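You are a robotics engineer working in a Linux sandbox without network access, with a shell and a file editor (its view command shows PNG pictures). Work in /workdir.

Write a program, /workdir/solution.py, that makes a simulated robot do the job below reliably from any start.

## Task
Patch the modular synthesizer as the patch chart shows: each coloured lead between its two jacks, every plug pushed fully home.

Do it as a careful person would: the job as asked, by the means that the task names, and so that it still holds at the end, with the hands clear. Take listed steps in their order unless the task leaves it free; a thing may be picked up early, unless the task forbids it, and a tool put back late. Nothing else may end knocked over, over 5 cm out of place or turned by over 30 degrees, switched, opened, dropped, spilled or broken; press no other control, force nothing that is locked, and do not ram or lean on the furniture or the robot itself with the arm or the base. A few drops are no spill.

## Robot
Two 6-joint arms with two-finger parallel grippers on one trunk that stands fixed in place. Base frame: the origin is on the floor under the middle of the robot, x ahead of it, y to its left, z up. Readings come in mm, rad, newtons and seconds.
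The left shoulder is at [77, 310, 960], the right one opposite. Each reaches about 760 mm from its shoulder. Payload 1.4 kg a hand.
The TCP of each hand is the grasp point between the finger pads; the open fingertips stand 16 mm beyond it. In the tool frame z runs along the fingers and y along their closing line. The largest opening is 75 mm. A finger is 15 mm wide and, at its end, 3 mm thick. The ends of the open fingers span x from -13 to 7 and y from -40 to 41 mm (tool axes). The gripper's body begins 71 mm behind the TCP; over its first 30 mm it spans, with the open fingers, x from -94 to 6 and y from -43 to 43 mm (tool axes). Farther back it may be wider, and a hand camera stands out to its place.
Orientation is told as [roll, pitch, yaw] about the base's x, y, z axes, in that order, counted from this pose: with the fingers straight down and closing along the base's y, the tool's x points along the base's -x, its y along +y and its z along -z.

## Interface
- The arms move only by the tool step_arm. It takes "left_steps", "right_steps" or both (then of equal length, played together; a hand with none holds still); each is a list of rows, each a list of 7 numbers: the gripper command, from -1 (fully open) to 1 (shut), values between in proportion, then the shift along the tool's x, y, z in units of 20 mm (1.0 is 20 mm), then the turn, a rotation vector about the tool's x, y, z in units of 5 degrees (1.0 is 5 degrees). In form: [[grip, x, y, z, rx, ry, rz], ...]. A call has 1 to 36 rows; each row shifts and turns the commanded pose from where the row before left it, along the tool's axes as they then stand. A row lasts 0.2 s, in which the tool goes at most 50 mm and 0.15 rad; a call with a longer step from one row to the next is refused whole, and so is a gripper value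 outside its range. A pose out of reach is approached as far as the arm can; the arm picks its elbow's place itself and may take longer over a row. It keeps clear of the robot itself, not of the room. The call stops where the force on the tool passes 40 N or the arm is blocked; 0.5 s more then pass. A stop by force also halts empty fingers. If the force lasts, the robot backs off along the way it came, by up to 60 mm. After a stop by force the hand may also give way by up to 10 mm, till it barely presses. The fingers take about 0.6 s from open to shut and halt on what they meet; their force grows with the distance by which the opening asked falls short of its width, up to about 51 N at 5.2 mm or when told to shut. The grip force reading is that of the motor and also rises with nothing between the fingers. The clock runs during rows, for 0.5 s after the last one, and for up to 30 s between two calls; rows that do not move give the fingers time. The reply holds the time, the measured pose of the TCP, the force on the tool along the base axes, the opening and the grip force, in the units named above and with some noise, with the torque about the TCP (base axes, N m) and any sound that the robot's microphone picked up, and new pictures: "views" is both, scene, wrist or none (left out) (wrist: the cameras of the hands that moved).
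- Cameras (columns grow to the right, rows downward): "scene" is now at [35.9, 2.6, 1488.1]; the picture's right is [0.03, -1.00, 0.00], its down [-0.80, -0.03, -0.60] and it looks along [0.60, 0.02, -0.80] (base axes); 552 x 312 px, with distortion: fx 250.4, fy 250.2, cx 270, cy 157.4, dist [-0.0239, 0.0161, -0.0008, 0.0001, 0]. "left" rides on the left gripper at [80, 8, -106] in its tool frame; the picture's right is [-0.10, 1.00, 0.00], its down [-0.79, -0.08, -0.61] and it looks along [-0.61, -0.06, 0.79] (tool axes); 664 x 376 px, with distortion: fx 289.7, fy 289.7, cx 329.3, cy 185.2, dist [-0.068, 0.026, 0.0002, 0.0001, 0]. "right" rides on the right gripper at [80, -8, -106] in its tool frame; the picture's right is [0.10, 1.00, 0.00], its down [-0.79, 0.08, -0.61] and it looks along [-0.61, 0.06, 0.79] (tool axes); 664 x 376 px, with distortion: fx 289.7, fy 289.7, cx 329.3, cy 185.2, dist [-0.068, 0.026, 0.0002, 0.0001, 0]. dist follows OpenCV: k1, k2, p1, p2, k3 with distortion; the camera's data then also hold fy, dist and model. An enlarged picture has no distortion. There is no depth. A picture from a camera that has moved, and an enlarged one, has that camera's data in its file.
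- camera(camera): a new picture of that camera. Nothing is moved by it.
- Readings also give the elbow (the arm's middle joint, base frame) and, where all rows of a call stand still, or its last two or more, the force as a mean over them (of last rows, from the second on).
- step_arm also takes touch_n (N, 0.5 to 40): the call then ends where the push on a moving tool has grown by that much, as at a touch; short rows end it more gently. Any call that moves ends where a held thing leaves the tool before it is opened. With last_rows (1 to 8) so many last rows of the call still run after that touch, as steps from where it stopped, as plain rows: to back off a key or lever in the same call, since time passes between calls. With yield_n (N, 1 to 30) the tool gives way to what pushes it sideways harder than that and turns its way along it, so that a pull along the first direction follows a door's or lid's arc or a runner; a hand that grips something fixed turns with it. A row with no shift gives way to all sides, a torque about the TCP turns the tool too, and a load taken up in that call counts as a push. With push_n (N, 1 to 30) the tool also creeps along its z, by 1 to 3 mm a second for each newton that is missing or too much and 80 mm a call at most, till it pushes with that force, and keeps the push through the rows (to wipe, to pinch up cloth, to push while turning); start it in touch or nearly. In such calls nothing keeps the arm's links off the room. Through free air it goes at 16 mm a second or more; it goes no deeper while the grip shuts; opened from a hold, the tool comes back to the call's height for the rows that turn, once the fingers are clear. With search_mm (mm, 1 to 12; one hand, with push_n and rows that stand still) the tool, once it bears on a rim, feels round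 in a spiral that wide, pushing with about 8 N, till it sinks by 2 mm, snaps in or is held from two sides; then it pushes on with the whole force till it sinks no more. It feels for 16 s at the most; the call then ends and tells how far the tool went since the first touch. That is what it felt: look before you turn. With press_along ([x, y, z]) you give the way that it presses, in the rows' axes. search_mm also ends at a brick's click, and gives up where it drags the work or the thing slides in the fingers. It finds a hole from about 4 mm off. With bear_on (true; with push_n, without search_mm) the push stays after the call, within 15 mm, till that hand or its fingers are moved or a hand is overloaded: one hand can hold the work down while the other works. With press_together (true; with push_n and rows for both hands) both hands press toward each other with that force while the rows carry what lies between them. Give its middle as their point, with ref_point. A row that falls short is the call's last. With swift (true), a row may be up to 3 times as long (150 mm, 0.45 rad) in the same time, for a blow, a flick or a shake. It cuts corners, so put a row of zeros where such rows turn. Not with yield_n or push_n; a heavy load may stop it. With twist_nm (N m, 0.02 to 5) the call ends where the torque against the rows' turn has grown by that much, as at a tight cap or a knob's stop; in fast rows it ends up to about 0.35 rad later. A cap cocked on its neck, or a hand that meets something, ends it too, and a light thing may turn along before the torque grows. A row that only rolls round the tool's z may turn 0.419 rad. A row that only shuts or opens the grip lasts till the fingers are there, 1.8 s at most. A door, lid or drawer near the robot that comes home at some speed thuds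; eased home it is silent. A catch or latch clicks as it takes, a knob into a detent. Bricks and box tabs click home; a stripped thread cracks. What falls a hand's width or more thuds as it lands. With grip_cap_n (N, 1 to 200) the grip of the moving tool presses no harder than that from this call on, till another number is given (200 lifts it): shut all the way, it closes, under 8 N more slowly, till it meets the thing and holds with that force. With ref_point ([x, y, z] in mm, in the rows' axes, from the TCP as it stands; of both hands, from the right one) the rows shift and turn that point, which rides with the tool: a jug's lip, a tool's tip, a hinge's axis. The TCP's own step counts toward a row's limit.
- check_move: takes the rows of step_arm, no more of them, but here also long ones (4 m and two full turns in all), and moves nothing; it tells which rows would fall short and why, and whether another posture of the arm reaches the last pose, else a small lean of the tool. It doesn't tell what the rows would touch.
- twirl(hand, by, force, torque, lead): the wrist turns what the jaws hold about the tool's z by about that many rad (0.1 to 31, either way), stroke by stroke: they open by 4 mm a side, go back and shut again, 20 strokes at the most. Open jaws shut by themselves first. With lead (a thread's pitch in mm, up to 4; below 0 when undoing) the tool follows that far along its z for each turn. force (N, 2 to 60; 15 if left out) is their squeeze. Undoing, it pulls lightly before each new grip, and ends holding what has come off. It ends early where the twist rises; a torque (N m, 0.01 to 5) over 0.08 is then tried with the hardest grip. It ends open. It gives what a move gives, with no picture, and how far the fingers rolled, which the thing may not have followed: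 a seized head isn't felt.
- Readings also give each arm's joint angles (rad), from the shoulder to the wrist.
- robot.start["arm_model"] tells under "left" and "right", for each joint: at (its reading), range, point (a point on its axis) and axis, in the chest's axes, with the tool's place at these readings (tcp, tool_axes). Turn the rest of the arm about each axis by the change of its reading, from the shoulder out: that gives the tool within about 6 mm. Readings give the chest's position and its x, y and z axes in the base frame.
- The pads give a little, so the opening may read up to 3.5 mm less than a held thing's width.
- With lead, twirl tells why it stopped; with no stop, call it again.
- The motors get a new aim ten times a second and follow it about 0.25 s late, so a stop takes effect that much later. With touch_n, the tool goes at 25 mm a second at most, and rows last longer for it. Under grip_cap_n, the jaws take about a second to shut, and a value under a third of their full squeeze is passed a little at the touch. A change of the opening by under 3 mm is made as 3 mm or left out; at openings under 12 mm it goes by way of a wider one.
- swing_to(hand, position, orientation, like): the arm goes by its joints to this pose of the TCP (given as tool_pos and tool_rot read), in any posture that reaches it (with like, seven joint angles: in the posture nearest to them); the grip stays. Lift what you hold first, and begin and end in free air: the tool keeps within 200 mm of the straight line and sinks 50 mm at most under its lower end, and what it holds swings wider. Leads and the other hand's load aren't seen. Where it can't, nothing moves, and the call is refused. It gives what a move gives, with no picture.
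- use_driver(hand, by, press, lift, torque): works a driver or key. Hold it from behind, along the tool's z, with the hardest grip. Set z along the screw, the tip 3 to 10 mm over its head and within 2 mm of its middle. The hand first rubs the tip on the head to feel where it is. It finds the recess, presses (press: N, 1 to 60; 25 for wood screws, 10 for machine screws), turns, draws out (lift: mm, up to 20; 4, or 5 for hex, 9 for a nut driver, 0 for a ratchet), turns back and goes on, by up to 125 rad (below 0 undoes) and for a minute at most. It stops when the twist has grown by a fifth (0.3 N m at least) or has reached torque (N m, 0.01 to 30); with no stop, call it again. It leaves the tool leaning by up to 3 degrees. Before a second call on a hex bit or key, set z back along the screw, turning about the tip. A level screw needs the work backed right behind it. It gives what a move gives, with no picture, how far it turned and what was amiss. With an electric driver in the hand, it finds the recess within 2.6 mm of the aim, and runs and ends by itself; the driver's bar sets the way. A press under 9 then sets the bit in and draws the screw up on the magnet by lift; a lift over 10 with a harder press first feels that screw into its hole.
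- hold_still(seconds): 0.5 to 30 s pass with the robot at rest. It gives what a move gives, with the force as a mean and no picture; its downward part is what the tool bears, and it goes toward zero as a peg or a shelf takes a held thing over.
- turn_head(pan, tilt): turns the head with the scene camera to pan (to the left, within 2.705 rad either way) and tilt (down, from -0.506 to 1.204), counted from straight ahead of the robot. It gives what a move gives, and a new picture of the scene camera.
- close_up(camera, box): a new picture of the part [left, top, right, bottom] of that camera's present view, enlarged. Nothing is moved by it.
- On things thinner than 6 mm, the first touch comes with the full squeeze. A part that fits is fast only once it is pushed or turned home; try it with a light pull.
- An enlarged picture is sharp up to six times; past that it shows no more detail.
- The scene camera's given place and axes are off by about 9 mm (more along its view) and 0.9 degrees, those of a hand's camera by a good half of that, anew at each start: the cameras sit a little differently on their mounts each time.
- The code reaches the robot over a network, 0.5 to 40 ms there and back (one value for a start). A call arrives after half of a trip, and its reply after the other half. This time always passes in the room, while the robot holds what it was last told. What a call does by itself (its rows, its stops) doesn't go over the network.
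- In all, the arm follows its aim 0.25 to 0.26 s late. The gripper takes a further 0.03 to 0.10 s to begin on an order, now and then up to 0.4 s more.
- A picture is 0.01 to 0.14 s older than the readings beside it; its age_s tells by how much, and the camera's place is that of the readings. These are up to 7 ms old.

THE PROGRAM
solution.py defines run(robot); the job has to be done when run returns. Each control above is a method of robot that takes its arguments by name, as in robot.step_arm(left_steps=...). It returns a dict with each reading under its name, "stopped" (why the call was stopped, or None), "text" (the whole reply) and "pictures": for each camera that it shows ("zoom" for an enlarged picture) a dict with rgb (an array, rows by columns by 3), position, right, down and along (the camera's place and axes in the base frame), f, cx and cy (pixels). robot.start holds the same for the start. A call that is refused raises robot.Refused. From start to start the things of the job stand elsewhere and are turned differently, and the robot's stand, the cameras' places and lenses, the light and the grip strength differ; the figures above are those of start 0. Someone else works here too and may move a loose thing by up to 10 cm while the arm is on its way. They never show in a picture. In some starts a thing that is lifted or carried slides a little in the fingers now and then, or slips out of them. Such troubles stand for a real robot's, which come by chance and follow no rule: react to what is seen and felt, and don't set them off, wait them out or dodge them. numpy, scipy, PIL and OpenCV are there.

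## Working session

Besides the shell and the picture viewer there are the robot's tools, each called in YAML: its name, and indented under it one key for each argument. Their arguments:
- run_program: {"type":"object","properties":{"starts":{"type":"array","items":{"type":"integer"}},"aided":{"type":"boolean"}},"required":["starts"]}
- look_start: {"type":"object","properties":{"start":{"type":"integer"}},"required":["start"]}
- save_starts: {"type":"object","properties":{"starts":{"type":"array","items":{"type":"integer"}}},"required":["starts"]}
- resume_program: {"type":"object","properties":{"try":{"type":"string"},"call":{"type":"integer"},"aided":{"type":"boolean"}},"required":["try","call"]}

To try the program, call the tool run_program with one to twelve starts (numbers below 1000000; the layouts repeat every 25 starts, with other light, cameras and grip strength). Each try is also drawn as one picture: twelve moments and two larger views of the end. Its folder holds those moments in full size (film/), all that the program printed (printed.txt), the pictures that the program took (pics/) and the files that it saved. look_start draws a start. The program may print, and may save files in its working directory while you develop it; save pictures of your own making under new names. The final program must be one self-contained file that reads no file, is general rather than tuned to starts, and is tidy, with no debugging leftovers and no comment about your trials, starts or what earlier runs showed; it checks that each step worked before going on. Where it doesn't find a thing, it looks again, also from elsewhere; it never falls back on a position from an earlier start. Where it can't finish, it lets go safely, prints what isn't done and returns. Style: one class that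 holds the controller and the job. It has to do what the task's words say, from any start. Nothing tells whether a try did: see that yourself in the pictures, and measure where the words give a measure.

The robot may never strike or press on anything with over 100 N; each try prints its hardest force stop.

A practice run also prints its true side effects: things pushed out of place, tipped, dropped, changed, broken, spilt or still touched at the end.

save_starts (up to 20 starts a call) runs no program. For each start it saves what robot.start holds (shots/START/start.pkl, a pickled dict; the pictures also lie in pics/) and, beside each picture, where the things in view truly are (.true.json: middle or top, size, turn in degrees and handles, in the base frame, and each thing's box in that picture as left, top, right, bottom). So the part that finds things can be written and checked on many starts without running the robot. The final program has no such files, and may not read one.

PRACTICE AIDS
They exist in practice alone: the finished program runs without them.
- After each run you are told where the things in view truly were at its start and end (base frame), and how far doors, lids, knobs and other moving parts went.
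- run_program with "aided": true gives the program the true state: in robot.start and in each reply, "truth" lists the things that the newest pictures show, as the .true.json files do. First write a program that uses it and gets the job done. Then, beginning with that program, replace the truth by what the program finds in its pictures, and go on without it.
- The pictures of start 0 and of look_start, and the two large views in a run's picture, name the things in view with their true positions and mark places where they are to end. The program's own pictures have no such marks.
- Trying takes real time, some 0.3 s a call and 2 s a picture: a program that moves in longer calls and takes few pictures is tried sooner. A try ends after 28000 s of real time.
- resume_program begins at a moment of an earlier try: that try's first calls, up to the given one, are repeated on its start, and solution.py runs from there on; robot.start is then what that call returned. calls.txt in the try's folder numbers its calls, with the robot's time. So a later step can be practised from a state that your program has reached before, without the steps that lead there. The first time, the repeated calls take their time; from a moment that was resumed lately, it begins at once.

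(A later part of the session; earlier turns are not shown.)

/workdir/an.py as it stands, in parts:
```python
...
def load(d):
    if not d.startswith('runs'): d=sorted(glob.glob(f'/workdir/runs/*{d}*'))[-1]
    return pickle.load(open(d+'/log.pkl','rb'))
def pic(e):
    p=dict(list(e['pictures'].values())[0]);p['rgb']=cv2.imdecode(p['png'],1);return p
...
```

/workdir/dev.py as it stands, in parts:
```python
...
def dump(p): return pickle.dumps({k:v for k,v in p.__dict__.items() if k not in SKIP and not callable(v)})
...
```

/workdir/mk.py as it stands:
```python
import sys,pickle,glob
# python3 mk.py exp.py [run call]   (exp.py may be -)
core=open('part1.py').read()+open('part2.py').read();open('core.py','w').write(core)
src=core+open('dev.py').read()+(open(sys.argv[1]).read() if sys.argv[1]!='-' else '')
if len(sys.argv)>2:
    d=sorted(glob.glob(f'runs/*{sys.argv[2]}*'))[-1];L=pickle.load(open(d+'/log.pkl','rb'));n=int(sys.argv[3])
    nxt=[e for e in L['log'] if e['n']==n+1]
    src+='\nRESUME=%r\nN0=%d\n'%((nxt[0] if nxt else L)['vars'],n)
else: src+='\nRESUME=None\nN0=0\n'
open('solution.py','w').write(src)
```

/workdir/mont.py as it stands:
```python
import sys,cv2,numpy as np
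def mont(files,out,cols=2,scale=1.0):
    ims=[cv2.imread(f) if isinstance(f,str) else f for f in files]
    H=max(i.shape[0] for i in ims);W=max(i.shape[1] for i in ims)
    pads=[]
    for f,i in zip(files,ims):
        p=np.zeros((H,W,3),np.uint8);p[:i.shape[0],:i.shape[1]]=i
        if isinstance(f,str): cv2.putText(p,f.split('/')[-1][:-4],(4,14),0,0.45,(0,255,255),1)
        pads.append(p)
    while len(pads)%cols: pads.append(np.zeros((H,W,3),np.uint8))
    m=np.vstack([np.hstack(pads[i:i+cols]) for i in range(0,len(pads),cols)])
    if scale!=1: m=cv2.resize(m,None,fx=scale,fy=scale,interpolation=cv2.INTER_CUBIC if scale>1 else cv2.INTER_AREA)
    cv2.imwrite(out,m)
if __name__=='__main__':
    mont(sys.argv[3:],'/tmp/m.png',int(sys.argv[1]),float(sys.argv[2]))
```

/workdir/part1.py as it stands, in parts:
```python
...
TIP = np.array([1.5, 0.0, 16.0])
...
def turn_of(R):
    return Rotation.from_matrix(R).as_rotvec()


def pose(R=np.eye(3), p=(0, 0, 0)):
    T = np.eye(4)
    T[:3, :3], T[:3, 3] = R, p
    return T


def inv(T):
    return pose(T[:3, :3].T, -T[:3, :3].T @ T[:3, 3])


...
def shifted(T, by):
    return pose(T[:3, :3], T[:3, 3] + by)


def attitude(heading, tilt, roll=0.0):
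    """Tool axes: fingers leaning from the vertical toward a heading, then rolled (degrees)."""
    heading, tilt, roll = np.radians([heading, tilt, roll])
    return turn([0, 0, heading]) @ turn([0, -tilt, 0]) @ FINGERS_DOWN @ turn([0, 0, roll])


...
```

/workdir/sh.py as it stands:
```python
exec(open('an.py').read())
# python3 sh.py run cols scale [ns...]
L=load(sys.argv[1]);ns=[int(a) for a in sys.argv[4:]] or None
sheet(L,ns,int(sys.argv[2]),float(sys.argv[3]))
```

```bash
cd /workdir; python3 /tmp/t.py 025_start21; python3 /tmp/t.py 025_start7; python3 /tmp/t.py 025_start0;  ls runs/025_start21
```

```text
== /workdir/runs/025_start21

22 t21 LAY_LEAD green right [214.0, -157.0, -2.0, 30.0, 42.0] 42 67.0 False..
33 t44 TAKE_PLUG green right [-48.0, -172.0, 18.0, -0.0, 180.0].. -> True START 7.. h.. S13/0 -> 4.972
53 t68 SEAT right 7 4.9729293352203765.. <59 heard: snap> S23/3.0
63 t82 TAKE_PLUG green right [-55.0, -245.0, 9.0, -54.0, 180.0].. -> True START 4.. h.... S13/0 -> 4.981
87 t109 SEAT right 4 4.981592707407682.. <93 heard: snap> S23/3.0
97 t122 LAY_LEAD yellow left [200.0, 157.0, -2.0, -36.0, 45.0] 42 77.0 False..
108 t146 TAKE_PLUG yellow left [-42.0, 174.0, 18.0, 6.0, 180.0].. -> True START 2.. h.. S13/0 -> 5.174
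128 t170 SEAT left 2 5.1745415359142655.. <134 heard: snap> S23/3.2
138 t184 LAY_LEAD yellow left [-98.0, 187.0, -3.0, 54.0, 24.0] 32 67.0 False..
149 t202 TAKE_PLUG yellow left [-28.0, 147.0, 18.0, 18.0, 180.0].. -> True START 1.. h.. S13/0 -> 5.747
169 t225 SEAT left 1 5.74787561399704.. S23/3.7 <176 heard: snap> S26/0.1
180 t242 LAY_LEAD blue right [203.0, -66.0, -1.0, 54.0, 48.0] 54 77.0 False..
191 t265 TAKE_PLUG blue right [-48.0, -174.0, 18.0, -0.0, 180.0].. -> True START 8.. h... S13/0 -> 5.454
213 t290 SEAT right 8 5.454005559357615.. S23/3.5 S26/1.2 <221  12 (right hand):  blocked; > S29/0
227 t312 SEAT right 8 2.9248559951058724.... <236 heard: snap> S23/0.9
240 t334 TAKE_PLUG blue right [-79.0, -238.0, 9.0, -54.0, 180.0].. -> True START 6.. h.. S13/0 -> 4.587
260 t359 SEAT right 6 4.587126439799825.. <266 heard: snap> S23/2.6
270 t372 LAY_LEAD red right [218.0, 18.0, -2.0, 54.0, 45.0] 54 57.0 False..
281 t398 TAKE_PLUG red right [-43.0, -170.0, 18.0, 6.0, 180.0].. -> True START 5.. h.... S13/0 -> 5.397
305 t424 SEAT right 5 5.397961882754402.. <311 heard: snap> S23/3.4
315 t437 LAY_LEAD red right [-83.0, -177.0, -3.0, -66.0, 24.0] 32 67.0 False..
326 t457 LAY_LEAD red right [-70.0, -14.0, -3.0, 90.0, 24.0] 32 67.0 False..
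337 t476 LAY_LEAD red left [-64.0, -3.0, -2.0, -60.0, 27.0] 32 57.0 True..
345 t489 LAY_LEAD red right [-66.0, -6.0, -3.0, 78.0, 24.0] 42 67.0 False..
353 t501 LAY_LEAD red right [-66.0, -27.0, -2.0, 66.0, 27.0] 32 87.0 False..
364 t518 LAY_LEAD red left [-128.0, -64.0, -2.0, -66.0, 27.0] 32 157.0 False.. SURVEYFAIL SURVEYFAIL SURVEYFAIL SURVEYFAIL
Not done: the red plug is not home in jack 1 from the left
== /workdir/runs/025_start7

22 t20 LAY_LEAD green right [214.0, -157.0, -2.0, 30.0, 39.0] 42 67.0 False..
33 t43 TAKE_PLUG green right [-45.0, -171.0, 18.0, -0.0, 180.0].. -> True START 7.. h... S13/0 -> 4.547
55 t67 SEAT right 7 4.547853299714761.. <61 heard: snap> S23/2.5
65 t81 TAKE_PLUG green right [-62.0, -243.0, 9.0, -54.0, 180.0].. -> True START 4.. h... S13/0. h...... S13/0 -> 2.978
104 t117 SEAT right 4 2.978329550389086.. <110 heard: snap> S23/1.0
114 t130 LAY_LEAD yellow left [202.0, 156.0, -2.0, -36.0, 45.0] 42 77.0 False..
125 t154 TAKE_PLUG yellow left [-42.0, 169.0, 18.0, -0.0, 180.0].. -> True START 2.. h.. S13/0 -> 3.512
145 t177 SEAT left 2 3.512316767686876.. <151 heard: snap> S23/1.5
155 t190 TAKE_PLUG yellow left [-61.0, 244.0, 9.0, 60.0, 180.0].. -> True START 1.. h.. S13/0 -> 1.856
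175 t214 SEAT left 1 1.8566771980954382.. <181 heard: snap> S23/0
185 t226 LAY_LEAD blue right [193.0, -66.0, -2.0, 60.0, 45.0] 54 87.0 False..
196 t249 TAKE_PLUG blue right [-41.0, -178.0, 18.0, -6.0, 180.0].. -> True START 8.. h.. S13/0 -> 3.976
216 t272 SEAT right 8 3.976731593316323.. <222 heard: snap> S23/2.0
226 t286 TAKE_PLUG blue right [-57.0, -241.0, 9.0, -48.0, 180.0].. -> True START 6.. h.. S13/0 -> 4.027
246 t310 SEAT right 6 4.027147213477583.. S23/2.0 <253 heard: snap> S26/0
257 t328 LAY_LEAD red right [212.0, 24.0, -2.0, 60.0, 45.0] 54 67.0 False..
268 t353 TAKE_PLUG red right [-43.0, -172.0, 18.0, -0.0, 180.0].. -> True START 5.. h.. S13/0 -> 4.228
288 t377 SEAT right 5 4.228128937434425.. S23/2.2 <295 heard: snap> S26/0
299 t394 LAY_LEAD red right [-87.0, -176.0, -3.0, -72.0, 24.0] 32 67.0 False..
310 t414 LAY_LEAD red right [-69.0, -10.0, -3.0, 78.0, 21.0] 32 57.0 False cable None!
316 t422 LAY_LEAD red right [-69.0, -20.0, -2.0, 60.0, 27.0] 32 67.0 False..
327 t440 LAY_LEAD red right [-71.0, -12.0, -2.0, 96.0, 27.0] 32 57.0 False..
338 t459 LAY_LEAD red right [-69.0, -18.0, -2.0, 42.0, 27.0] 42 67.0 False..
351 t477 LAY_LEAD red left [-73.0, -15.0, -3.0, 24.0, 24.0] 32 67.0 False.. <358 left hand out of reach, approached as far as the arm can> <359 left hand out of reach, approached as far as the arm can>
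Not done: the red plug is not home in jack 1 from the left
== /workdir/runs/025_start0

22 t20 LAY_LEAD yellow left [213.0, 157.0, -2.0, -30.0, 42.0] 42 67.0 False..
33 t43 TAKE_PLUG yellow left [-50.0, 172.0, 18.0, -0.0, 180.0].. -> True START 2.. h... S13/0 -> 6.059
55 t68 SEAT left 2 6.059086637432227.. <61 heard: snap> S23/4.1
65 t81 TAKE_PLUG yellow left [-54.0, 242.0, 9.0, 54.0, 180.0].. -> True START 1.. h.. S13/0 -> 4.755
85 t106 SEAT left 1 4.755480894796191.. <91 heard: snap> S23/2.8
95 t120 LAY_LEAD green right [205.0, -156.0, -2.0, 36.0, 45.0] 42 77.0 False..
106 t142 TAKE_PLUG green right [-49.0, -170.0, 18.0, -0.0, 180.0].. -> True START 7.. h... S13/0 -> 5.977
128 t166 SEAT right 7 5.97794936335524.... <137 heard: snap> S23/4.0
141 t184 TAKE_PLUG green right [-70.0, -246.0, 9.0, -60.0, 180.0].. -> True START 4.. h.. S13/0 -> 4.728
161 t209 SEAT right 4 4.728637821056628.. <167 heard: snap> S23/2.7
171 t223 LAY_LEAD red left [203.0, 66.0, -1.0, -54.0, 48.0] 54 77.0 False..
182 t248 TAKE_PLUG red left [-48.0, 170.0, 18.0, -0.0, 180.0].. -> True START 0.. h... S13/0 -> 5.418
204 t273 SEAT left 0 5.418711487152041.. S23/3.4 <211 heard: snap> S26/1.0
215 t290 TAKE_PLUG red left [-48.0, 239.0, 9.0, 36.0, 180.0].. -> True START 5.. h.. S13/0 -> 5.238
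235 t316 SEAT left 5 5.238562127130518.. <241 heard: snap> S23/3.2
245 t329 LAY_LEAD blue right [203.0, -66.0, -1.0, 54.0, 48.0] 54 77.0 False..
256 t354 TAKE_PLUG blue right [-45.0, -170.0, 18.0, -0.0, 180.0].. -> True START 8 <264 left hand out of reach, approached as far as the arm can> PUT
271 t377 TAKE_PLUG blue right [-33.0, -115.0, 18.0, 6.0, 180.0].. -> True START 8.. h.. S13/0 -> 6.717
291 t400 SEAT right 8 6.717522076798998.. S23/4.7 <298 heard: snap> S26/1.9
302 t418 LAY_LEAD blue right [-108.0, -193.0, -3.0, -42.0, 24.0] 32 67.0 False..
313 t434 TAKE_PLUG blue right [-31.0, -185.0, 18.0, -18.0, 180.0].. -> True START 6.. h.. S13/0 -> 4.279
333 t458 SEAT right 6 4.279839342323449.. <339 heard: snap> S23/2.3
calls.txt
film
film.png
log.pkl
pics
printed.txt
solution.py
```

```bash
cd /workdir; python3 - <<'E'
exec(open('an.py').read())
for r in ('025_start21','025_start7'):
    L=load(r);ims=[]
    for e in L['log']:
        if 'pictures' in e and e['tag']=='survey' and e['n']>(305 if '21' in r else 290) and e['kw'].get('camera')=='scene':
            p=pic(e);print(r,e['n'],p['rgb'].shape,np.round(e['kw'].get('box',[0]),0))
E
sed -n '/^\[31[0-9] /,$p' runs/025_start21/printed.txt | cut -c1-220 | head -120
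```

```text
025_start21 314 (315, 552, 3) [248. 144. 356. 206.]
025_start21 315 (315, 552, 3) [184. 110. 419. 243.]
025_start21 325 (315, 552, 3) [248. 144. 356. 206.]
025_start21 326 (315, 552, 3) [184. 110. 419. 243.]
025_start21 336 (315, 552, 3) [248. 144. 356. 206.]
025_start21 337 (315, 552, 3) [184. 110. 419. 243.]
025_start21 344 (315, 552, 3) [248. 144. 356. 206.]
025_start21 345 (315, 552, 3) [184. 110. 419. 243.]
025_start21 352 (315, 552, 3) [248. 144. 356. 206.]
025_start21 353 (315, 552, 3) [184. 110. 419. 243.]
025_start21 363 (315, 552, 3) [248. 144. 356. 205.]
025_start21 364 (315, 552, 3) [184. 110. 419. 243.]
025_start21 374 (315, 552, 3) [248. 144. 356. 205.]
025_start21 375 (312, 552, 3) [0]
025_start21 376 (315, 552, 3) [142. 104. 238. 158.]
025_start21 377 (315, 552, 3) [141. 104. 238. 158.]
025_start21 378 (315, 552, 3) [141. 107. 238. 161.]
025_start21 379 (315, 552, 3) [137. 115. 237. 172.]
025_start21 381 (315, 552, 3) [286. 149. 402. 214.]
025_start21 382 (312, 552, 3) [0]
025_start21 383 (315, 552, 3) [200.  88. 292. 140.]
025_start21 384 (315, 552, 3) [200.  88. 292. 140.]
025_start21 385 (315, 552, 3) [199.  90. 291. 142.]
025_start21 386 (315, 552, 3) [198.  93. 290. 145.]
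025_start21 388 (315, 552, 3) [198. 134. 315. 200.]
025_start21 389 (312, 552, 3) [0]
025_start21 390 (315, 552, 3) [ 75. 117. 186. 180.]
025_start21 391 (315, 552, 3) [ 75. 116. 186. 179.]
025_start21 392 (315, 552, 3) [ 75. 120. 188. 184.]
025_start21 393 (315, 552, 3) [ 74. 129. 191. 195.]
025_start21 395 (315, 552, 3) [247. 174. 358. 236.]
025_start21 396 (312, 552, 3) [0]
025_start21 397 (315, 552, 3) [143. 133. 239. 187.]
025_start21 398 (315, 552, 3) [144. 133. 239. 186.]
025_start21 399 (315, 552, 3) [142. 135. 238. 190.]
025_start21 400 (315, 552, 3) [137. 144. 238. 200.]
025_start7 298 (315, 552, 3) [242. 147. 369. 219.]
025_start7 299 (315, 552, 3) [169. 106. 442. 261.]
025_start7 309 (315, 552, 3) [242. 148. 369. 219.]
025_start7 310 (315, 552, 3) [169. 106. 442. 261.]
025_start7 315 (315, 552, 3) [242. 148. 369. 219.]
025_start7 316 (315, 552, 3) [169. 106. 442. 261.]
025_start7 326 (315, 552, 3) [242. 147. 369. 219.]
025_start7 327 (315, 552, 3) [169. 106. 442. 261.]
025_start7 337 (315, 552, 3) [242. 148. 369. 219.]
025_start7 338 (315, 552, 3) [169. 106. 442. 261.]
025_start7 348 (315, 552, 3) [242. 148. 369. 219.]
025_start7 349 (312, 552, 3) [0]
025_start7 350 (315, 552, 3) [237. 157. 369. 232.]
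025_start7 351 (315, 552, 3) [169. 106. 442. 261.]
025_start7 362 (315, 552, 3) [237. 158. 368. 232.]
025_start7 363 (312, 552, 3) [0]
025_start7 364 (315, 552, 3) [223. 163. 368. 245.]
025_start7 365 (315, 552, 3) [169. 106. 442. 261.]
025_start7 367 (315, 552, 3) [246. 155. 441. 265.]
025_start7 368 (315, 552, 3) [183. 106. 520. 296.]
025_start7 370 (315, 552, 3) [186. 154. 319. 230.]
025_start7 371 (315, 552, 3) [104.  96. 416. 272.]
025_start7 373 (315, 552, 3) [220. 196. 370. 280.]
025_start7 374 (315, 552, 3) [163. 138. 449. 300.]
[310 t429]    jaws 0 r tip[-16.2 -16.6  29. ] lag[-1.  -0.8  0.8] w11.2
    > 311 heard: snap
[311 t433]    stroke 23.0 3.4 True r tip[-10.7 -16.6  28.8] lag[ 2.1  0.1 -0.3] w10.9[1.5, 0.4, 0.7] | l tip[25.7 56.4 71.4] lag[ 9.9 -8.4 19.2] w0.0[-6.9, 5.8, 3.2]
[312 t434]    jaws 24 r tip[-11.2 -17.5  28.4] lag[ 1.7 -0.8 -0.6] w24.1
[312 t434]  -> None
[315 t437] SURVEY True synth [ 5.93 -2.87] 2.4 true (array([ 456.03, -122.47]), np.float64(2.0))
    jack 5 gap 1.0 True  TRUE [-11.6 -17.1  30. ] hd3 tilt91 err [-0.8  0.6  0. ]
    jack 1 gap 0.7 True  TRUE [-13. 115.  30.] hd2 tilt90 err [0.8 0.5 0. ]
    jack 2 gap -0.7 True  TRUE [-12.2  81.9  30. ] hd3 tilt90 err [1.4 0.6 0. ]
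    jack 4 gap -1.1 True  TRUE [-12.5  15.9  30. ] hd3 tilt90 err [2.1 0.6 0. ]
    jack 7 gap -1.3 True  TRUE [-10.9 -83.2  30. ] hd1 tilt90 err [0.7 0.7 0. ]
    jack 6 gap 0.8 True  TRUE [-11.8 -50.2  30. ] hd3 tilt90 err [-0.5  0.7  0. ]
    jack 8 gap 1.8 True  TRUE [ -12.1 -116.2   30. ] hd2 tilt90 err [-1.2  0.7  0. ]
     red [ -66.8 -230.3   -7. ] hd-75 pitch-0.0 TRUE [ -66.1 -230.4   -4. ] hd-74 tilt86 err [-0.7  0.1 -3. ]
[315 t437] LAY_LEAD red right [-83.0, -177.0, -3.0, -66.0, 24.0] 32 67.0 False
[315 t437]   spot (-105.0, np.float64(40.0))
[317 t442]   cable [ 382.41 -290.75  762.99]
[318 t443]    ease r tip[ -86.9 -178.5   11.3] lag[1.8 2.2 3. ] w32.0 miss[-0.3  0.1  0.1]
[319 t444]    ease r tip[ -87.5 -179.    -0.5] lag[1.7 1.5 9. ] w32.0 miss[ 0.3  0.6 -6.1]
[320 t445]    jaws 0 r tip[ -89.4 -179.8   -0.5] lag[-0.   0.8  8.9] w1.7
[323 t453]    jaws 22 r tip[-103.5   40.     4.6] lag[ 1.6 -0.1  3.4] w21.8
[323 t453]  -> None
[326 t457] SURVEY True synth [ 5.96 -2.89] 2.4 true (array([ 456.03, -122.47]), np.float64(2.0))
    jack 5 gap 0.6 True  TRUE [-11.6 -17.1  30. ] hd3 tilt91 err [-0.5  0.6  0. ]
    jack 1 gap 0.7 True  TRUE [-13. 115.  30.] hd2 tilt90 err [0.8 0.5 0. ]
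    jack 2 gap -0.8 True  TRUE [-12.2  81.9  30. ] hd3 tilt90 err [1.5 0.6 0. ]
    jack 4 gap -1.1 True  TRUE [-12.5  15.9  30. ] hd3 tilt90 err [2.  0.6 0. ]
    jack 7 gap -1.4 True  TRUE [-10.9 -83.2  30. ] hd1 tilt90 err [0.8 0.7 0. ]
    jack 6 gap 1.0 True  TRUE [-11.8 -50.2  30. ] hd3 tilt90 err [-0.8  0.7  0. ]
    jack 8 gap 1.8 True  TRUE [ -12.1 -116.2   30. ] hd2 tilt90 err [-1.2  0.7  0. ]
     red [-60.7  38.1   2. ] hd81 pitch-0.0 TRUE [-64.8  35.7   7. ] hd81 tilt71 err [ 4.1  2.4 -5. ]
[326 t457] LAY_LEAD red right [-70.0, -14.0, -3.0, 90.0, 24.0] 32 67.0 False
[326 t457]   spot (-105.0, np.float64(40.0))
[328 t462]   cable [ 363.33 -125.57  778.99]
[329 t463]    ease r tip[-78.8  -6.6  26.9] lag[16.2 -2.4  4.8] w32.0 miss[-18.1  -0.7  -7.4]
[330 t464]    ease r tip[-78.6  -2.9  11.7] lag[37.9  1.8 18.6] w32.0 miss[-17.9  -4.2 -10.1]
[331 t467]    jaws 0 r tip[-76.2  -1.6   9. ] lag[40.2  3.1 15.9] w2.7
[334 t473]    jaws 22 r tip[-104.9   40.1    3. ] lag[0.2 0.1 1.8] w21.8
[334 t473]  -> None
[337 t476] SURVEY True synth [ 5.82 -2.8 ] 2.4 true (array([ 456.03, -122.47]), np.float64(2.0))
    jack 5 gap 1.0 True  TRUE [-11.6 -17.1  30. ] hd2 tilt91 err [-0.9  0.6  0. ]
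    jack 1 gap 0.6 True  TRUE [-13. 115.  30.] hd2 tilt90 err [0.9 0.5 0. ]
    jack 2 gap -1.2 True  TRUE [-12.2  81.9  30. ] hd3 tilt91 err [1.8 0.6 0. ]
    jack 4 gap -1.3 True  TRUE [-12.5  15.9  30. ] hd3 tilt91 err [2.2 0.6 0. ]
    jack 7 gap -1.2 True  TRUE [-10.9 -83.2  30. ] hd2 tilt91 err [0.6 0.7 0. ]
    jack 6 gap 0.9 True  TRUE [-11.8 -50.2  30. ] hd3 tilt90 err [-0.6  0.7  0. ]
    jack 8 gap -1.2 True  TRUE [ -12.1 -116.2   30. ] hd2 tilt90 err [1.8 0.7 0. ]
     red [-69.7  45.6   2. ] hd93 pitch-0.0 TRUE [-73.5  44.1   5. ] hd87 tilt71 err [ 3.9  1.5 -3. ]
[337 t476] LAY_LEAD red left [-64.0, -3.0, -2.0, -60.0, 27.0] 32 57.0 True
[337 t476]   spot (-95.0, np.float64(40.0))
[339 t482]   cable [ 391.46 -115.3   762.99]
[340 t483]    ease l tip[-63.3  -8.3  20.5] lag[ 6.  -6.1 13.8] w32.0 miss[-4.6  4.  -8.7]
[341 t484]    ease l tip[-60.6 -12.4  10.2] lag[ 12.5 -15.4  29.9] w32.0 miss[ -7.3   7.9 -16.4]
[342 t485]    jaws 22 l tip[-59.5 -11.2   9. ] lag[ 13.5 -14.3  28.7] w22.1
[342 t485]  -> None
[345 t489] SURVEY True synth [ 5.93 -2.86] 2.4 true (array([ 456.03, -122.47]), np.float64(2.0))
    jack 5 gap 1.1 True  TRUE [-11.6 -17.1  30. ] hd3 tilt91 err [-1.   0.6  0. ]
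    jack 1 gap 0.8 True  TRUE [-13. 115.  30.] hd2 tilt90 err [0.7 0.5 0. ]
    jack 2 gap -0.7 True  TRUE [-12.2  81.9  30. ] hd3 tilt91 err [1.4 0.6 0. ]
    jack 4 gap -1.4 True  TRUE [-12.4  16.9  30. ] hd1 tilt90 err [ 2.4 -0.4  0. ]
    jack 7 gap -1.3 True  TRUE [-10.9 -83.2  30. ] hd2 tilt91 err [0.7 0.7 0. ]
    jack 6 gap 0.7 True  TRUE [-11.8 -50.2  30. ] hd3 tilt90 err [-0.4  0.7  0. ]
    jack 8 gap 1.7 True  TRUE [ -12.1 -116.2   30. ] hd2 tilt90 err [-1.1  0.7  0. ]
     red [-73.7  46.8   2. ] hd93 pitch-0.0 TRUE [-75.5  46.1   4. ] hd-90 tilt79 err [ 1.8  0.7 -2. ]
[345 t489] LAY_LEAD red right [-66.0, -6.0, -3.0, 78.0, 24.0] 42 67.0 False
[345 t489]   spot (-105.0, np.float64(40.0))
[347 t493]   cable [ 386.71 -122.02  774.99]
[348 t494]    ease r tip[-66.   -4.2  27.1] lag[ 9.  -0.7 14.7] w41.5 miss[ -7.2  -0.4 -11.7]
[349 t496]    ease r tip[-67.5  -3.1  15.5] lag[15.9  0.5 32. ] w41.1 miss[ -5.6  -1.3 -18. ]
[350 t497]    jaws 22 r tip[-61.3  -2.2   6.3] lag[21.8  1.2 22.7] w20.7
[350 t497]  -> None
[353 t501] SURVEY True synth [ 6.31 -2.67] 2.4 true (array([ 457.03, -122.47]), np.float64(2.0))
    jack 5 gap 1.1 True  TRUE [-12.6 -17.1  29. ] hd2 tilt92 err [-0.   0.6  1. ]
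    jack 1 gap 0.8 True  TRUE [-13. 115.  30.] hd2 tilt90 err [0.7 0.5 0. ]
    jack 2 gap -1.0 True  TRUE [-13.2  82.   30. ] hd3 tilt90 err [2.6 0.5 0. ]
    jack 4 gap -1.1 True  TRUE [-12.5  15.9  29. ] hd2 tilt91 err [2.1 0.6 1. ]
    jack 7 gap -1.2 True  TRUE [-11.9 -82.2  30. ] hd2 tilt91 err [ 1.6 -0.3  0. ]
    jack 6 gap 1.5 True  TRUE [-11.8 -50.2  30. ] hd3 tilt90 err [-1.3  0.7  0. ]
    jack 8 gap -1.1 True  TRUE [ -13.1 -115.1   30. ] hd2 tilt90 err [ 2.7 -0.4  0. ]
     red [-77.4  45.8   2. ] hd99 pitch-0.0 TRUE [-80.5  44.3   4. ] hd-83 tilt81 err [ 3.1  1.5 -2. ]
[353 t501] LAY_LEAD red right [-66.0, -27.0, -2.0, 66.0, 27.0] 32 87.0 False
[353 t501]   spot (-125.0, np.float64(40.0))
[355 t505]   cable [ 383.58 -139.91  778.99]
[356 t506]    ease r tip[-76.7 -23.1  18.8] lag[ 2.1 -0.7  2.7] w32.0 miss[-0.9  0.7  0.8]
[357 t507]    ease r tip[-74.  -19.6   6.5] lag[5.7 2.  7.4] w32.0 miss[-3.2 -2.8 -4.8]
[358 t509]    jaws 0 r tip[-80.1 -17.2   4.3] lag[-0.1  4.2  5.2] w3.4
[361 t515]    jaws 22 r tip[-122.4   42.1    4.4] lag[2.5 2.1 2.9] w22.1
[361 t515]  -> None
[364 t518] SURVEY True synth [ 6.28 -2.77] 2.4 true (array([ 457.03, -122.47]), np.float64(2.0))
    jack 5 gap 0.6 True  TRUE [-12.6 -17.1  30. ] hd2 tilt90 err [0.5 0.6 0. ]
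    jack 1 gap 0.8 True  TRUE [-13. 115.  30.] hd2 tilt90 err [0.7 0.5 0. ]
    jack 2 gap -1.0 True  TRUE [-13.2  82.   30. ] hd3 tilt90 err [2.6 0.5 0. ]
    jack 4 gap -1.2 True  TRUE [-12.5  15.9  30. ] hd3 tilt90 err [2.2 0.6 0. ]
    jack 7 gap -1.3 True  TRUE [-11.9 -82.2  30. ] hd2 tilt91 err [ 1.7 -0.3  0. ]
    jack 6 gap 1.1 True  TRUE [-11.8 -50.2  30. ] hd3 tilt90 err [-0.8  0.7  0. ]
    jack 8 gap -1.3 True  TRUE [ -13.1 -115.1   30. ] hd2 tilt90 err [ 2.9 -0.4  0. ]
     red [-56.7  26.8   2. ] hd81 pitch-0.0 TRUE [-61.2  25.6   8. ] hd78 tilt68 err [ 4.5  1.2 -6. ]
[364 t518] LAY_LEAD red left [-128.0, -64.0, -2.0, -66.0, 27.0] 32 157.0 False
[364 t518]   spot (-128, np.float64(250.0))
[366 t524]   cable [ 334.15 -178.68  762.99]
[367 t525]    ease l tip[-129.   -63.3   10.4] lag[ 1.2 -1.3  3.7] w32.0 miss[-0.5 -0.6  1.2]
[368 t526]    ease l tip[-129.2  -64.5    1.2] lag[ 0.7 -2.4 11.2] w32.0 miss[-0.2  0.6 -7.6]
[369 t528]    jaws 0 l tip[-125.9  -69.7    2.2] lag[ 3.7 -7.3 12. ] w3.1
[372 t537]    jaws 22 l tip[-148.6  227.    10.2] lag[-18.7 -21.2  18.2] w22.1
[372 t537]  -> None
[379 t540] SURVEY False synth [ 6.28 -2.77] 2.4 true (array([396.27,  39.94]), np.float64(-68.0))
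    jack 5 gap 0.6 True  TRUE [-12.3 -16.9  27. ] hd-68 tilt91 err [0.1 0.4 3. ]
    jack 1 gap 0.8 True  TRUE [-12.6 115.9  29. ] hd-68 tilt91 err [ 0.2 -0.4  1. ]
    jack 2 gap -1.0 True  TRUE [-12.1  82.3  29. ] hd-68 tilt91 err [1.6 0.2 1. ]
    jack 4 gap -1.2 True  TRUE [-11.8  16.3  28. ] hd-67 tilt91 err [1.5 0.2 2. ]
    jack 7 gap -1.3 True  TRUE [-12.  -82.8  27. ] hd-67 tilt90 err [1.7 0.3 3. ]
    jack 6 gap 1.1 True  TRUE [-11.5 -49.6  27. ] hd-68 tilt91 err [-1.1  0.1  3. ]
    jack 8 gap -1.3 True  TRUE [ -12.1 -115.1   26. ] hd-69 tilt90 err [ 1.9 -0.4  4. ]
[386 t542] SURVEY False synth [ 6.28 -2.77] 2.4 true (array([396.27,  39.94]), np.float64(-68.0))
    jack 5 gap 0.6 True  TRUE [-12.3 -16.9  27. ] hd-68 tilt91 err [0.1 0.4 3. ]
    jack 1 gap 0.8 True  TRUE [-12.6 115.9  29. ] hd-68 tilt91 err [ 0.2 -0.4  1. ]
    jack 2 gap -1.0 True  TRUE [-12.1  82.3  29. ] hd-68 tilt91 err [1.6 0.2 1. ]
    jack 4 gap -1.2 True  TRUE [-11.8  16.3  28. ] hd-67 tilt91 err [1.5 0.2 2. ]
    jack 7 gap -1.3 True  TRUE [-12.  -82.8  27. ] hd-67 tilt90 err [1.7 0.3 3. ]
    jack 6 gap 1.1 True  TRUE [-11.5 -49.6  27. ] hd-68 tilt91 err [-1.1  0.1  3. ]
```

```bash
cd /workdir; python3 sh.py 025_start21 3 1.1 315 326 337 353 364 317 328 339 347; cp /tmp/m.png /tmp/m1.png; python3 sh.py 025_start6 3 1.1 283 294 343 354 365 380 411 422 433
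```

```text
(no output)
```

View /tmp/m1.png

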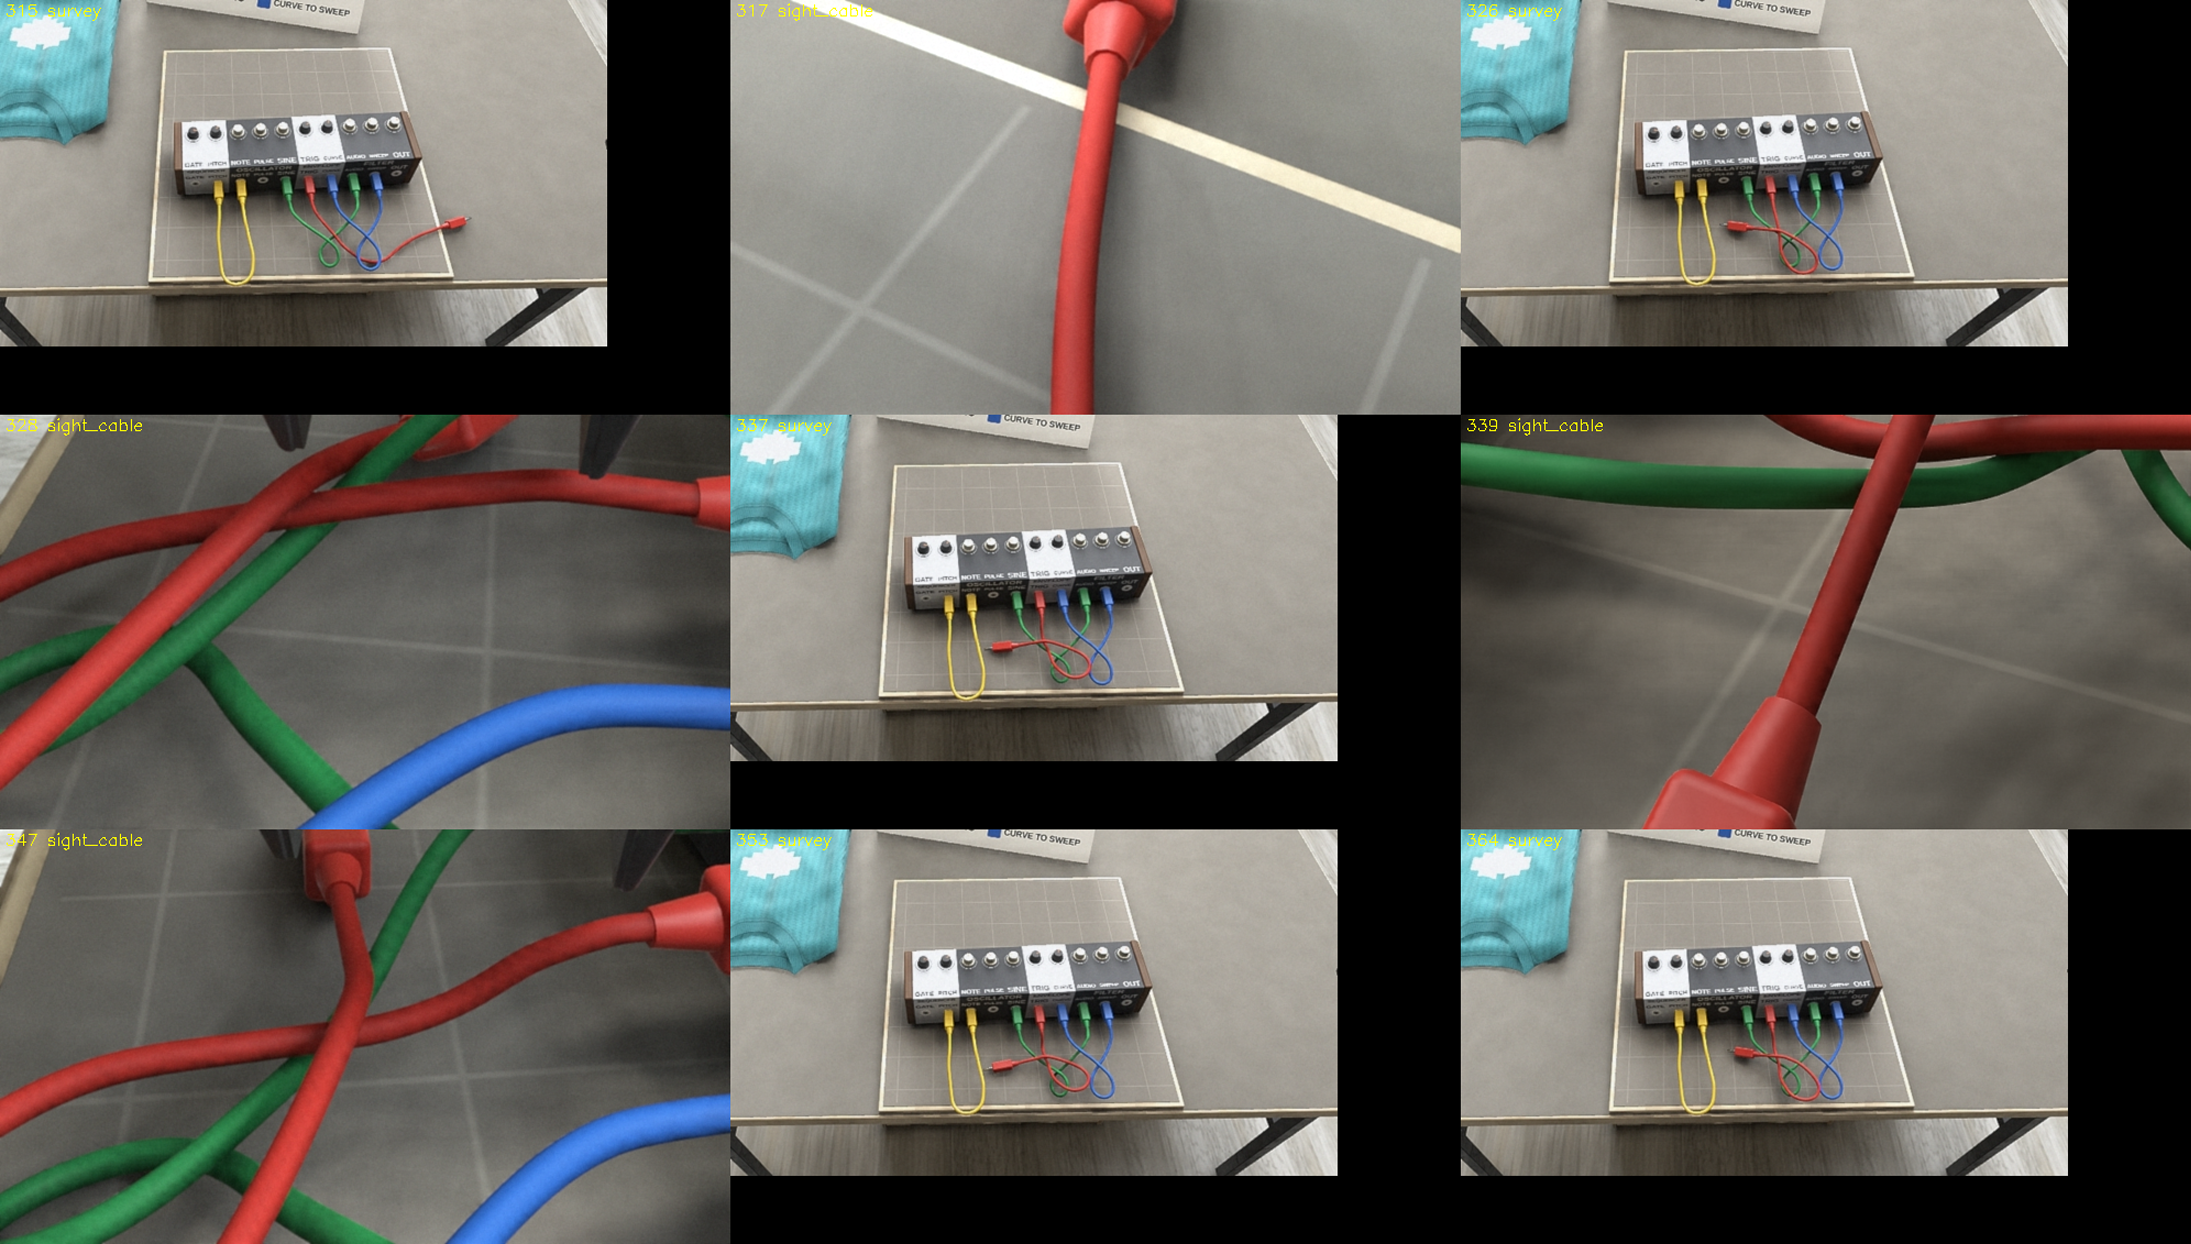

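View /tmp/m.png

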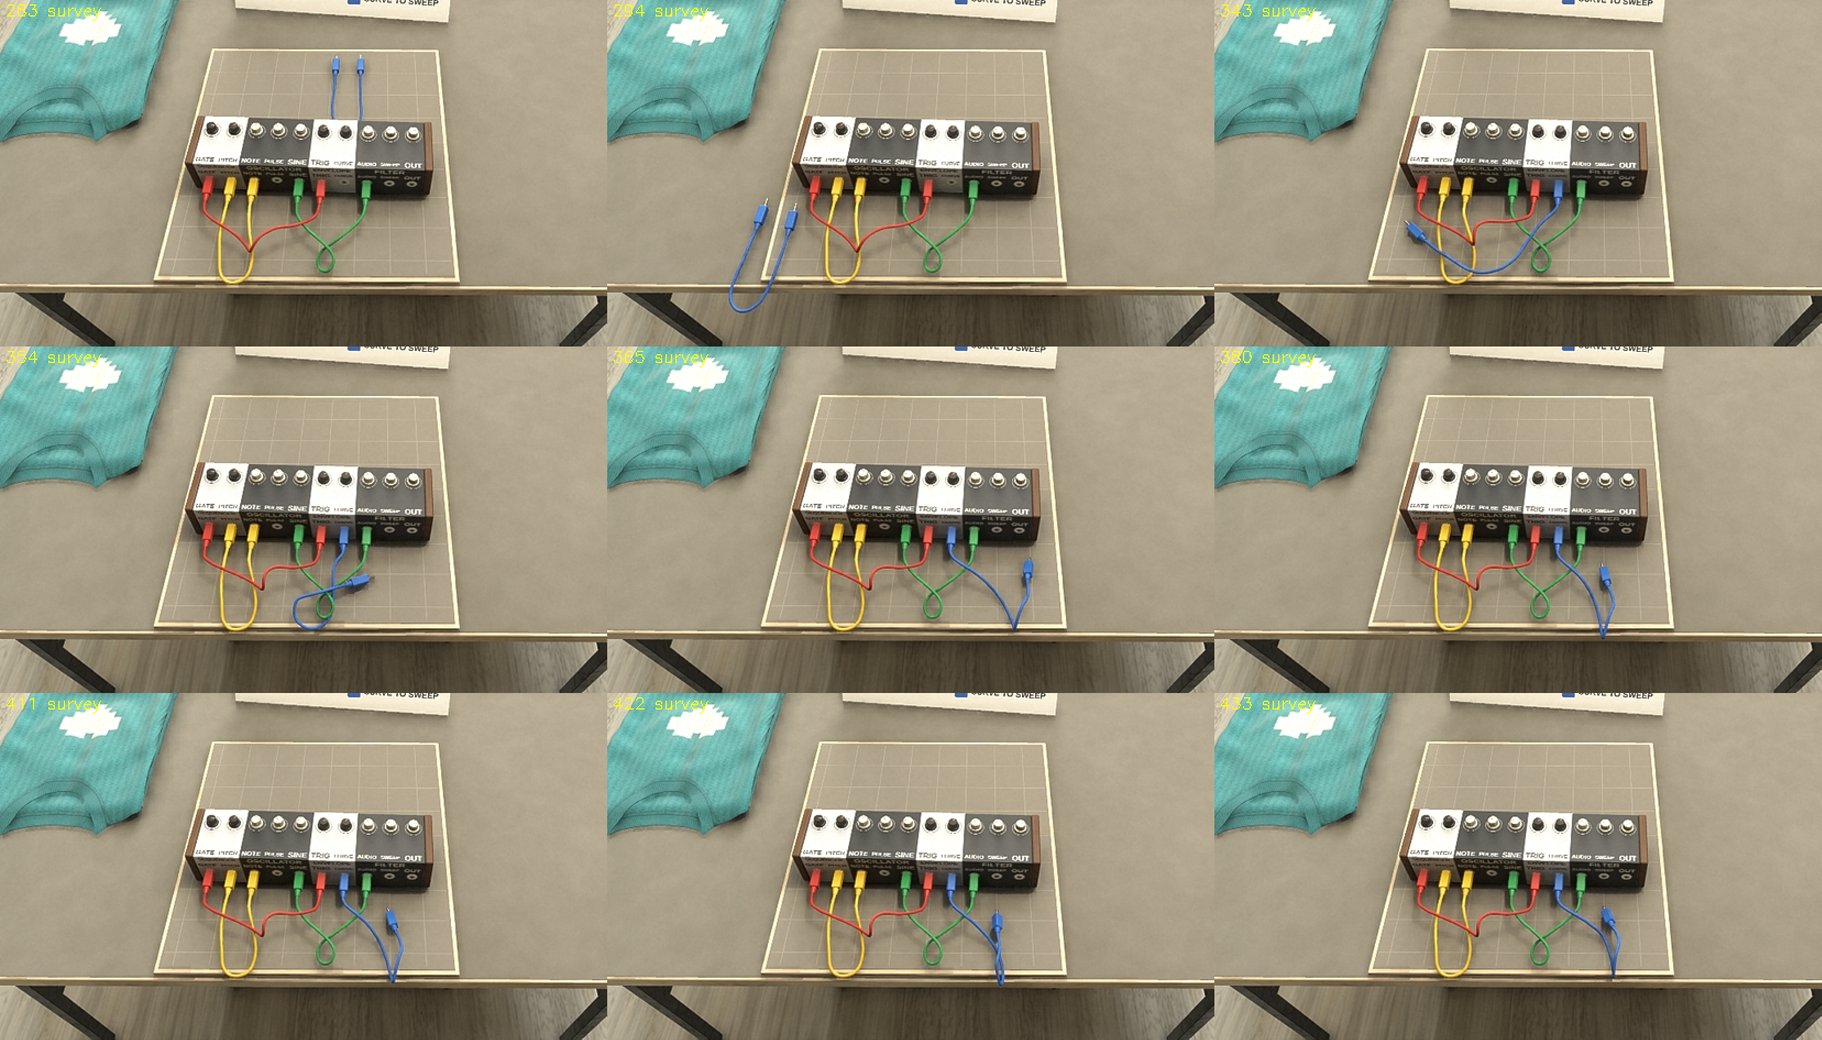

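```bash
cd /workdir; cp part1.py old/part1_025.py; cp part2.py old/part2_025.py; cat > e3.py <<'E'
def job(p):
    out=[]
    S=pose(p=(450,0,753));p.synth=S
    def rows(h,Ts):
        A=p.command[h];R=[]
        for B in Ts:
            D=inv(A)@B;R.append(np.r_[1.0,D[:3,3]/20,turn_of(D[:3,:3])/np.radians(5)].tolist());A=B
        return R
    def chk(tag,**k):
        try: r=p.robot._r.check_move(**{h+'_steps':rows(h,T) for h,T in k.items()});t=r['text']
        except p.robot.Refused as e: t='REFUSED '+str(e)
        out.append((tag,t))
        if len(out)<4: print(tag,t[:900])
    for ptilt,px,pz in ((30,-28,28),(55,-18,29)):
        push=S@pose(attitude(0,ptilt),(px,60,pz))@pose(p=-TIP)
        for hd,tilt,roll in [(h,t,r) for h in (50,65,78,90) for t in (45,52) for r in (0,-30,30,-60,60)]:
            aps=np.r_[220,220,np.arange(130,30,-3)]
            hold=[S@pose(attitude(hd,tilt,roll),(27,60-a,72+(150 if i==0 else 0)))@pose(p=-TIP) for i,a in enumerate(aps)]
            chk(('hold',ptilt,hd,tilt,roll),left=[shifted(push,[0,100,150])]+[push]*(len(aps)-1),right=hold)
    for hd in (-60,-30,0,30,60):
        for tilt in (20,30,45):
            for y in (-200,-100,0,100,180):
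                xs=np.r_[450,450,np.arange(420,250,-5)]
                chk(('body',hd,tilt,y),right=[pose(attitude(hd,tilt),(x,y,750+(100 if i==0 else 0)))@pose(p=-TIP) for i,x in enumerate(xs)])
    pickle.dump(out,open('probe.pkl','wb'))
E
python3 mk.py e3.py
```

```text
(no output)
```

run_program:
  starts: [0]

```text
start 0: the program ran to its end; ended at 6 s after 155 calls; force stops 0; side effects: none; picture: runs/026_start0/film.png
truly, at the start (base frame, mm): red patch lead middle [625.0, 25.0, 752.0]; patch plug middle [710.0, 47.0, 755.0], turned -90.0 degrees; patch plug middle [710.0, 3.0, 755.0], turned -90.0 degrees; yellow patch lead middle [625.0, 115.0, 752.0]; patch plug middle [710.0, 137.0, 755.0], turned -90.0 degrees; patch plug middle [710.0, 93.0, 755.0], turned -90.0 degrees; green patch lead middle [625.0, -155.0, 752.0]; patch plug middle [710.0, -133.0, 755.0], turned -90.0 degrees; patch plug middle [710.0, -177.0, 755.0], turned -90.0 degrees; blue patch lead middle [625.0, -65.0, 752.0]; patch plug middle [710.0, -43.0, 755.0], turned -90.0 degrees; patch plug middle [710.0, -87.0, 755.0], turned -90.0 degrees; modular synthesizer middle [492.0, -20.0, 791.0], turned -90.0 degrees; synthesizer work board middle [535.0, -20.0, 744.0], turned -90.0 degrees
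truly, at the end (base frame, mm): red patch lead middle [625.0, 25.0, 752.0]; patch plug middle [710.0, 47.0, 755.0], turned -90.0 degrees; patch plug middle [710.0, 3.0, 755.0], turned -90.0 degrees; yellow patch lead middle [625.0, 115.0, 752.0]; patch plug middle [710.0, 137.0, 755.0], turned -90.0 degrees; patch plug middle [710.0, 93.0, 755.0], turned -90.0 degrees; green patch lead middle [625.0, -155.0, 752.0]; patch plug middle [710.0, -133.0, 755.0], turned -90.0 degrees; patch plug middle [710.0, -177.0, 755.0], turned -90.0 degrees; blue patch lead middle [625.0, -65.0, 752.0]; patch plug middle [710.0, -43.0, 755.0], turned -90.0 degrees; patch plug middle [710.0, -87.0, 755.0], turned -90.0 degrees; modular synthesizer middle [492.0, -20.0, 791.0], turned -90.0 degrees; synthesizer work board middle [535.0, -20.0, 744.0], turned -90.0 degrees
('hold', 30, 50, 45, 0) right hand would fall short: row 32, 33, 34, 35, 36 (row 32: the arm would meet the other arm; short by 4.0 mm and 0.0 rad; another posture of the arm reaches the last pose)
('hold', 30, 50, 45, -30) right hand would fall short: row 24, 25, 26, 27, 28, 29, 30, 31, 32, 33, 34, 35, 36 (row 24: the arm would meet the other arm; short by 6.0 mm and 0.0 rad; another posture of the arm reaches the last pose)
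('hold', 30, 50, 45, 30) every row is in reach
```

```bash
cd /workdir; python3 - <<'E'
import pickle,re,numpy as np
out=pickle.load(open('runs/026_start0/probe.pkl','rb'))
aps=np.r_[220,220,np.arange(130,30,-3)];xs=np.r_[450,450,np.arange(420,250,-5)]
R={}
for tag,t in out:
    m=re.search(r'\(row (\d+): ([^;]*); short by ([\d.]+)',t)
    v=(aps if tag[0]=='hold' else xs)
    s='ok' if not m else f"{v[int(m[1])-1]+float(m[3]):.0f}{'' if 'other arm' in m[2] else 'b' if 'body' in m[2] else '?'+m[2][:20]}"
    R.setdefault(tag[:-1],[]).append(f'{tag[-1]}:{s}')
for k,v in R.items(): print(k,v)
E
```

```text
('hold', 30, 50, 45) ['0:47', '-30:73', '30:ok', '-60:69', '60:ok']
('hold', 30, 50, 52) ['0:47', '-30:52', '30:ok', '-60:55', '60:ok']
('hold', 30, 65, 45) ['0:46', '-30:56', '30:ok', '-60:43', '60:ok']
('hold', 30, 65, 52) ['0:38', '-30:ok', '30:ok', '-60:ok', '60:ok']
('hold', 30, 78, 45) ['0:ok', '-30:49', '30:ok', '-60:227?joint 6 at its end (', '60:ok']
('hold', 30, 78, 52) ['0:40', '-30:ok', '30:ok', '-60:227?joint 6 at its end (', '60:ok']
('hold', 30, 90, 45) ['0:ok', '-30:36', '30:ok', '-60:243?joint 6 at its end (', '60:ok']
('hold', 30, 90, 52) ['0:ok', '-30:ok', '30:ok', '-60:243?joint 6 at its end (', '60:ok']
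('hold', 55, 50, 45) ['0:ok', '-30:ok', '30:ok', '-60:ok', '60:ok']
('hold', 55, 50, 52) ['0:ok', '-30:ok', '30:ok', '-60:ok', '60:ok']
('hold', 55, 65, 45) ['0:ok', '-30:ok', '30:ok', '-60:ok', '60:ok']
('hold', 55, 65, 52) ['0:ok', '-30:ok', '30:ok', '-60:ok', '60:ok']
('hold', 55, 78, 45) ['0:ok', '-30:ok', '30:ok', '-60:227?joint 6 at its end (', '60:ok']
('hold', 55, 78, 52) ['0:ok', '-30:ok', '30:ok', '-60:227?joint 6 at its end (', '60:ok']
('hold', 55, 90, 45) ['0:ok', '-30:ok', '30:ok', '-60:243?joint 6 at its end (', '60:ok']
('hold', 55, 90, 52) ['0:ok', '-30:ok', '30:ok', '-60:243?joint 6 at its end (', '60:ok']
('body', -60, 20) ['-200:ok', '-100:ok', '0:276?joint 6 at its end (', '100:528?joint 4 at its end (', '180:607?joint 4 at its end (']
('body', -60, 30) ['-200:260b', '-100:260b', '0:455?joint 4 at its end (', '100:541?joint 4 at its end (', '180:616?joint 4 at its end (']
('body', -60, 45) ['-200:264b', '-100:341?joint 6 at its end (', '0:481?joint 4 at its end (', '100:559?joint 4 at its end (', '180:629?joint 4 at its end (']
('body', -30, 20) ['-200:297b', '-100:297b', '0:297b', '100:494?joint 4 at its end (', '180:578?joint 4 at its end (']
('body', -30, 30) ['-200:310b', '-100:310b', '0:310b', '100:481?joint 4 at its end (', '180:566?joint 4 at its end (']
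('body', -30, 45) ['-200:318b', '-100:318b', '0:318b', "100:468?the arm can't take t", '180:552?joint 4 at its end (']
('body', 0, 20) ['-200:306b', '-100:307b', '0:307b', "100:469?the arm can't take t", '180:560?joint 4 at its end (']
('body', 0, 30) ['-200:321b', '-100:321b', '0:321b', '100:321b', "180:524?the arm can't take t"]
('body', 0, 45) ['-200:331b', '-100:331b', '0:331b', '100:332b', "180:458?the arm can't take t"]
('body', 30, 20) ['-200:288b', '-100:289b', '0:289b', '100:289b', "180:549?the arm can't take t"]
('body', 30, 30) ['-200:301b', '-100:301b', '0:302b', '100:301b', "180:484?the arm can't take t"]
('body', 30, 45) ['-200:312b', '-100:312b', '0:312b', '100:312b', '180:312b']
('body', 60, 20) ['-200:ok', '-100:ok', '0:ok', '100:ok', "180:546?the arm can't take t"]
('body', 60, 30) ['-200:ok', '-100:ok', '0:ok', '100:ok', "180:472?the arm can't take t"]
('body', 60, 45) ['-200:ok', '-100:ok', '0:ok', '100:ok', '180:ok']
```

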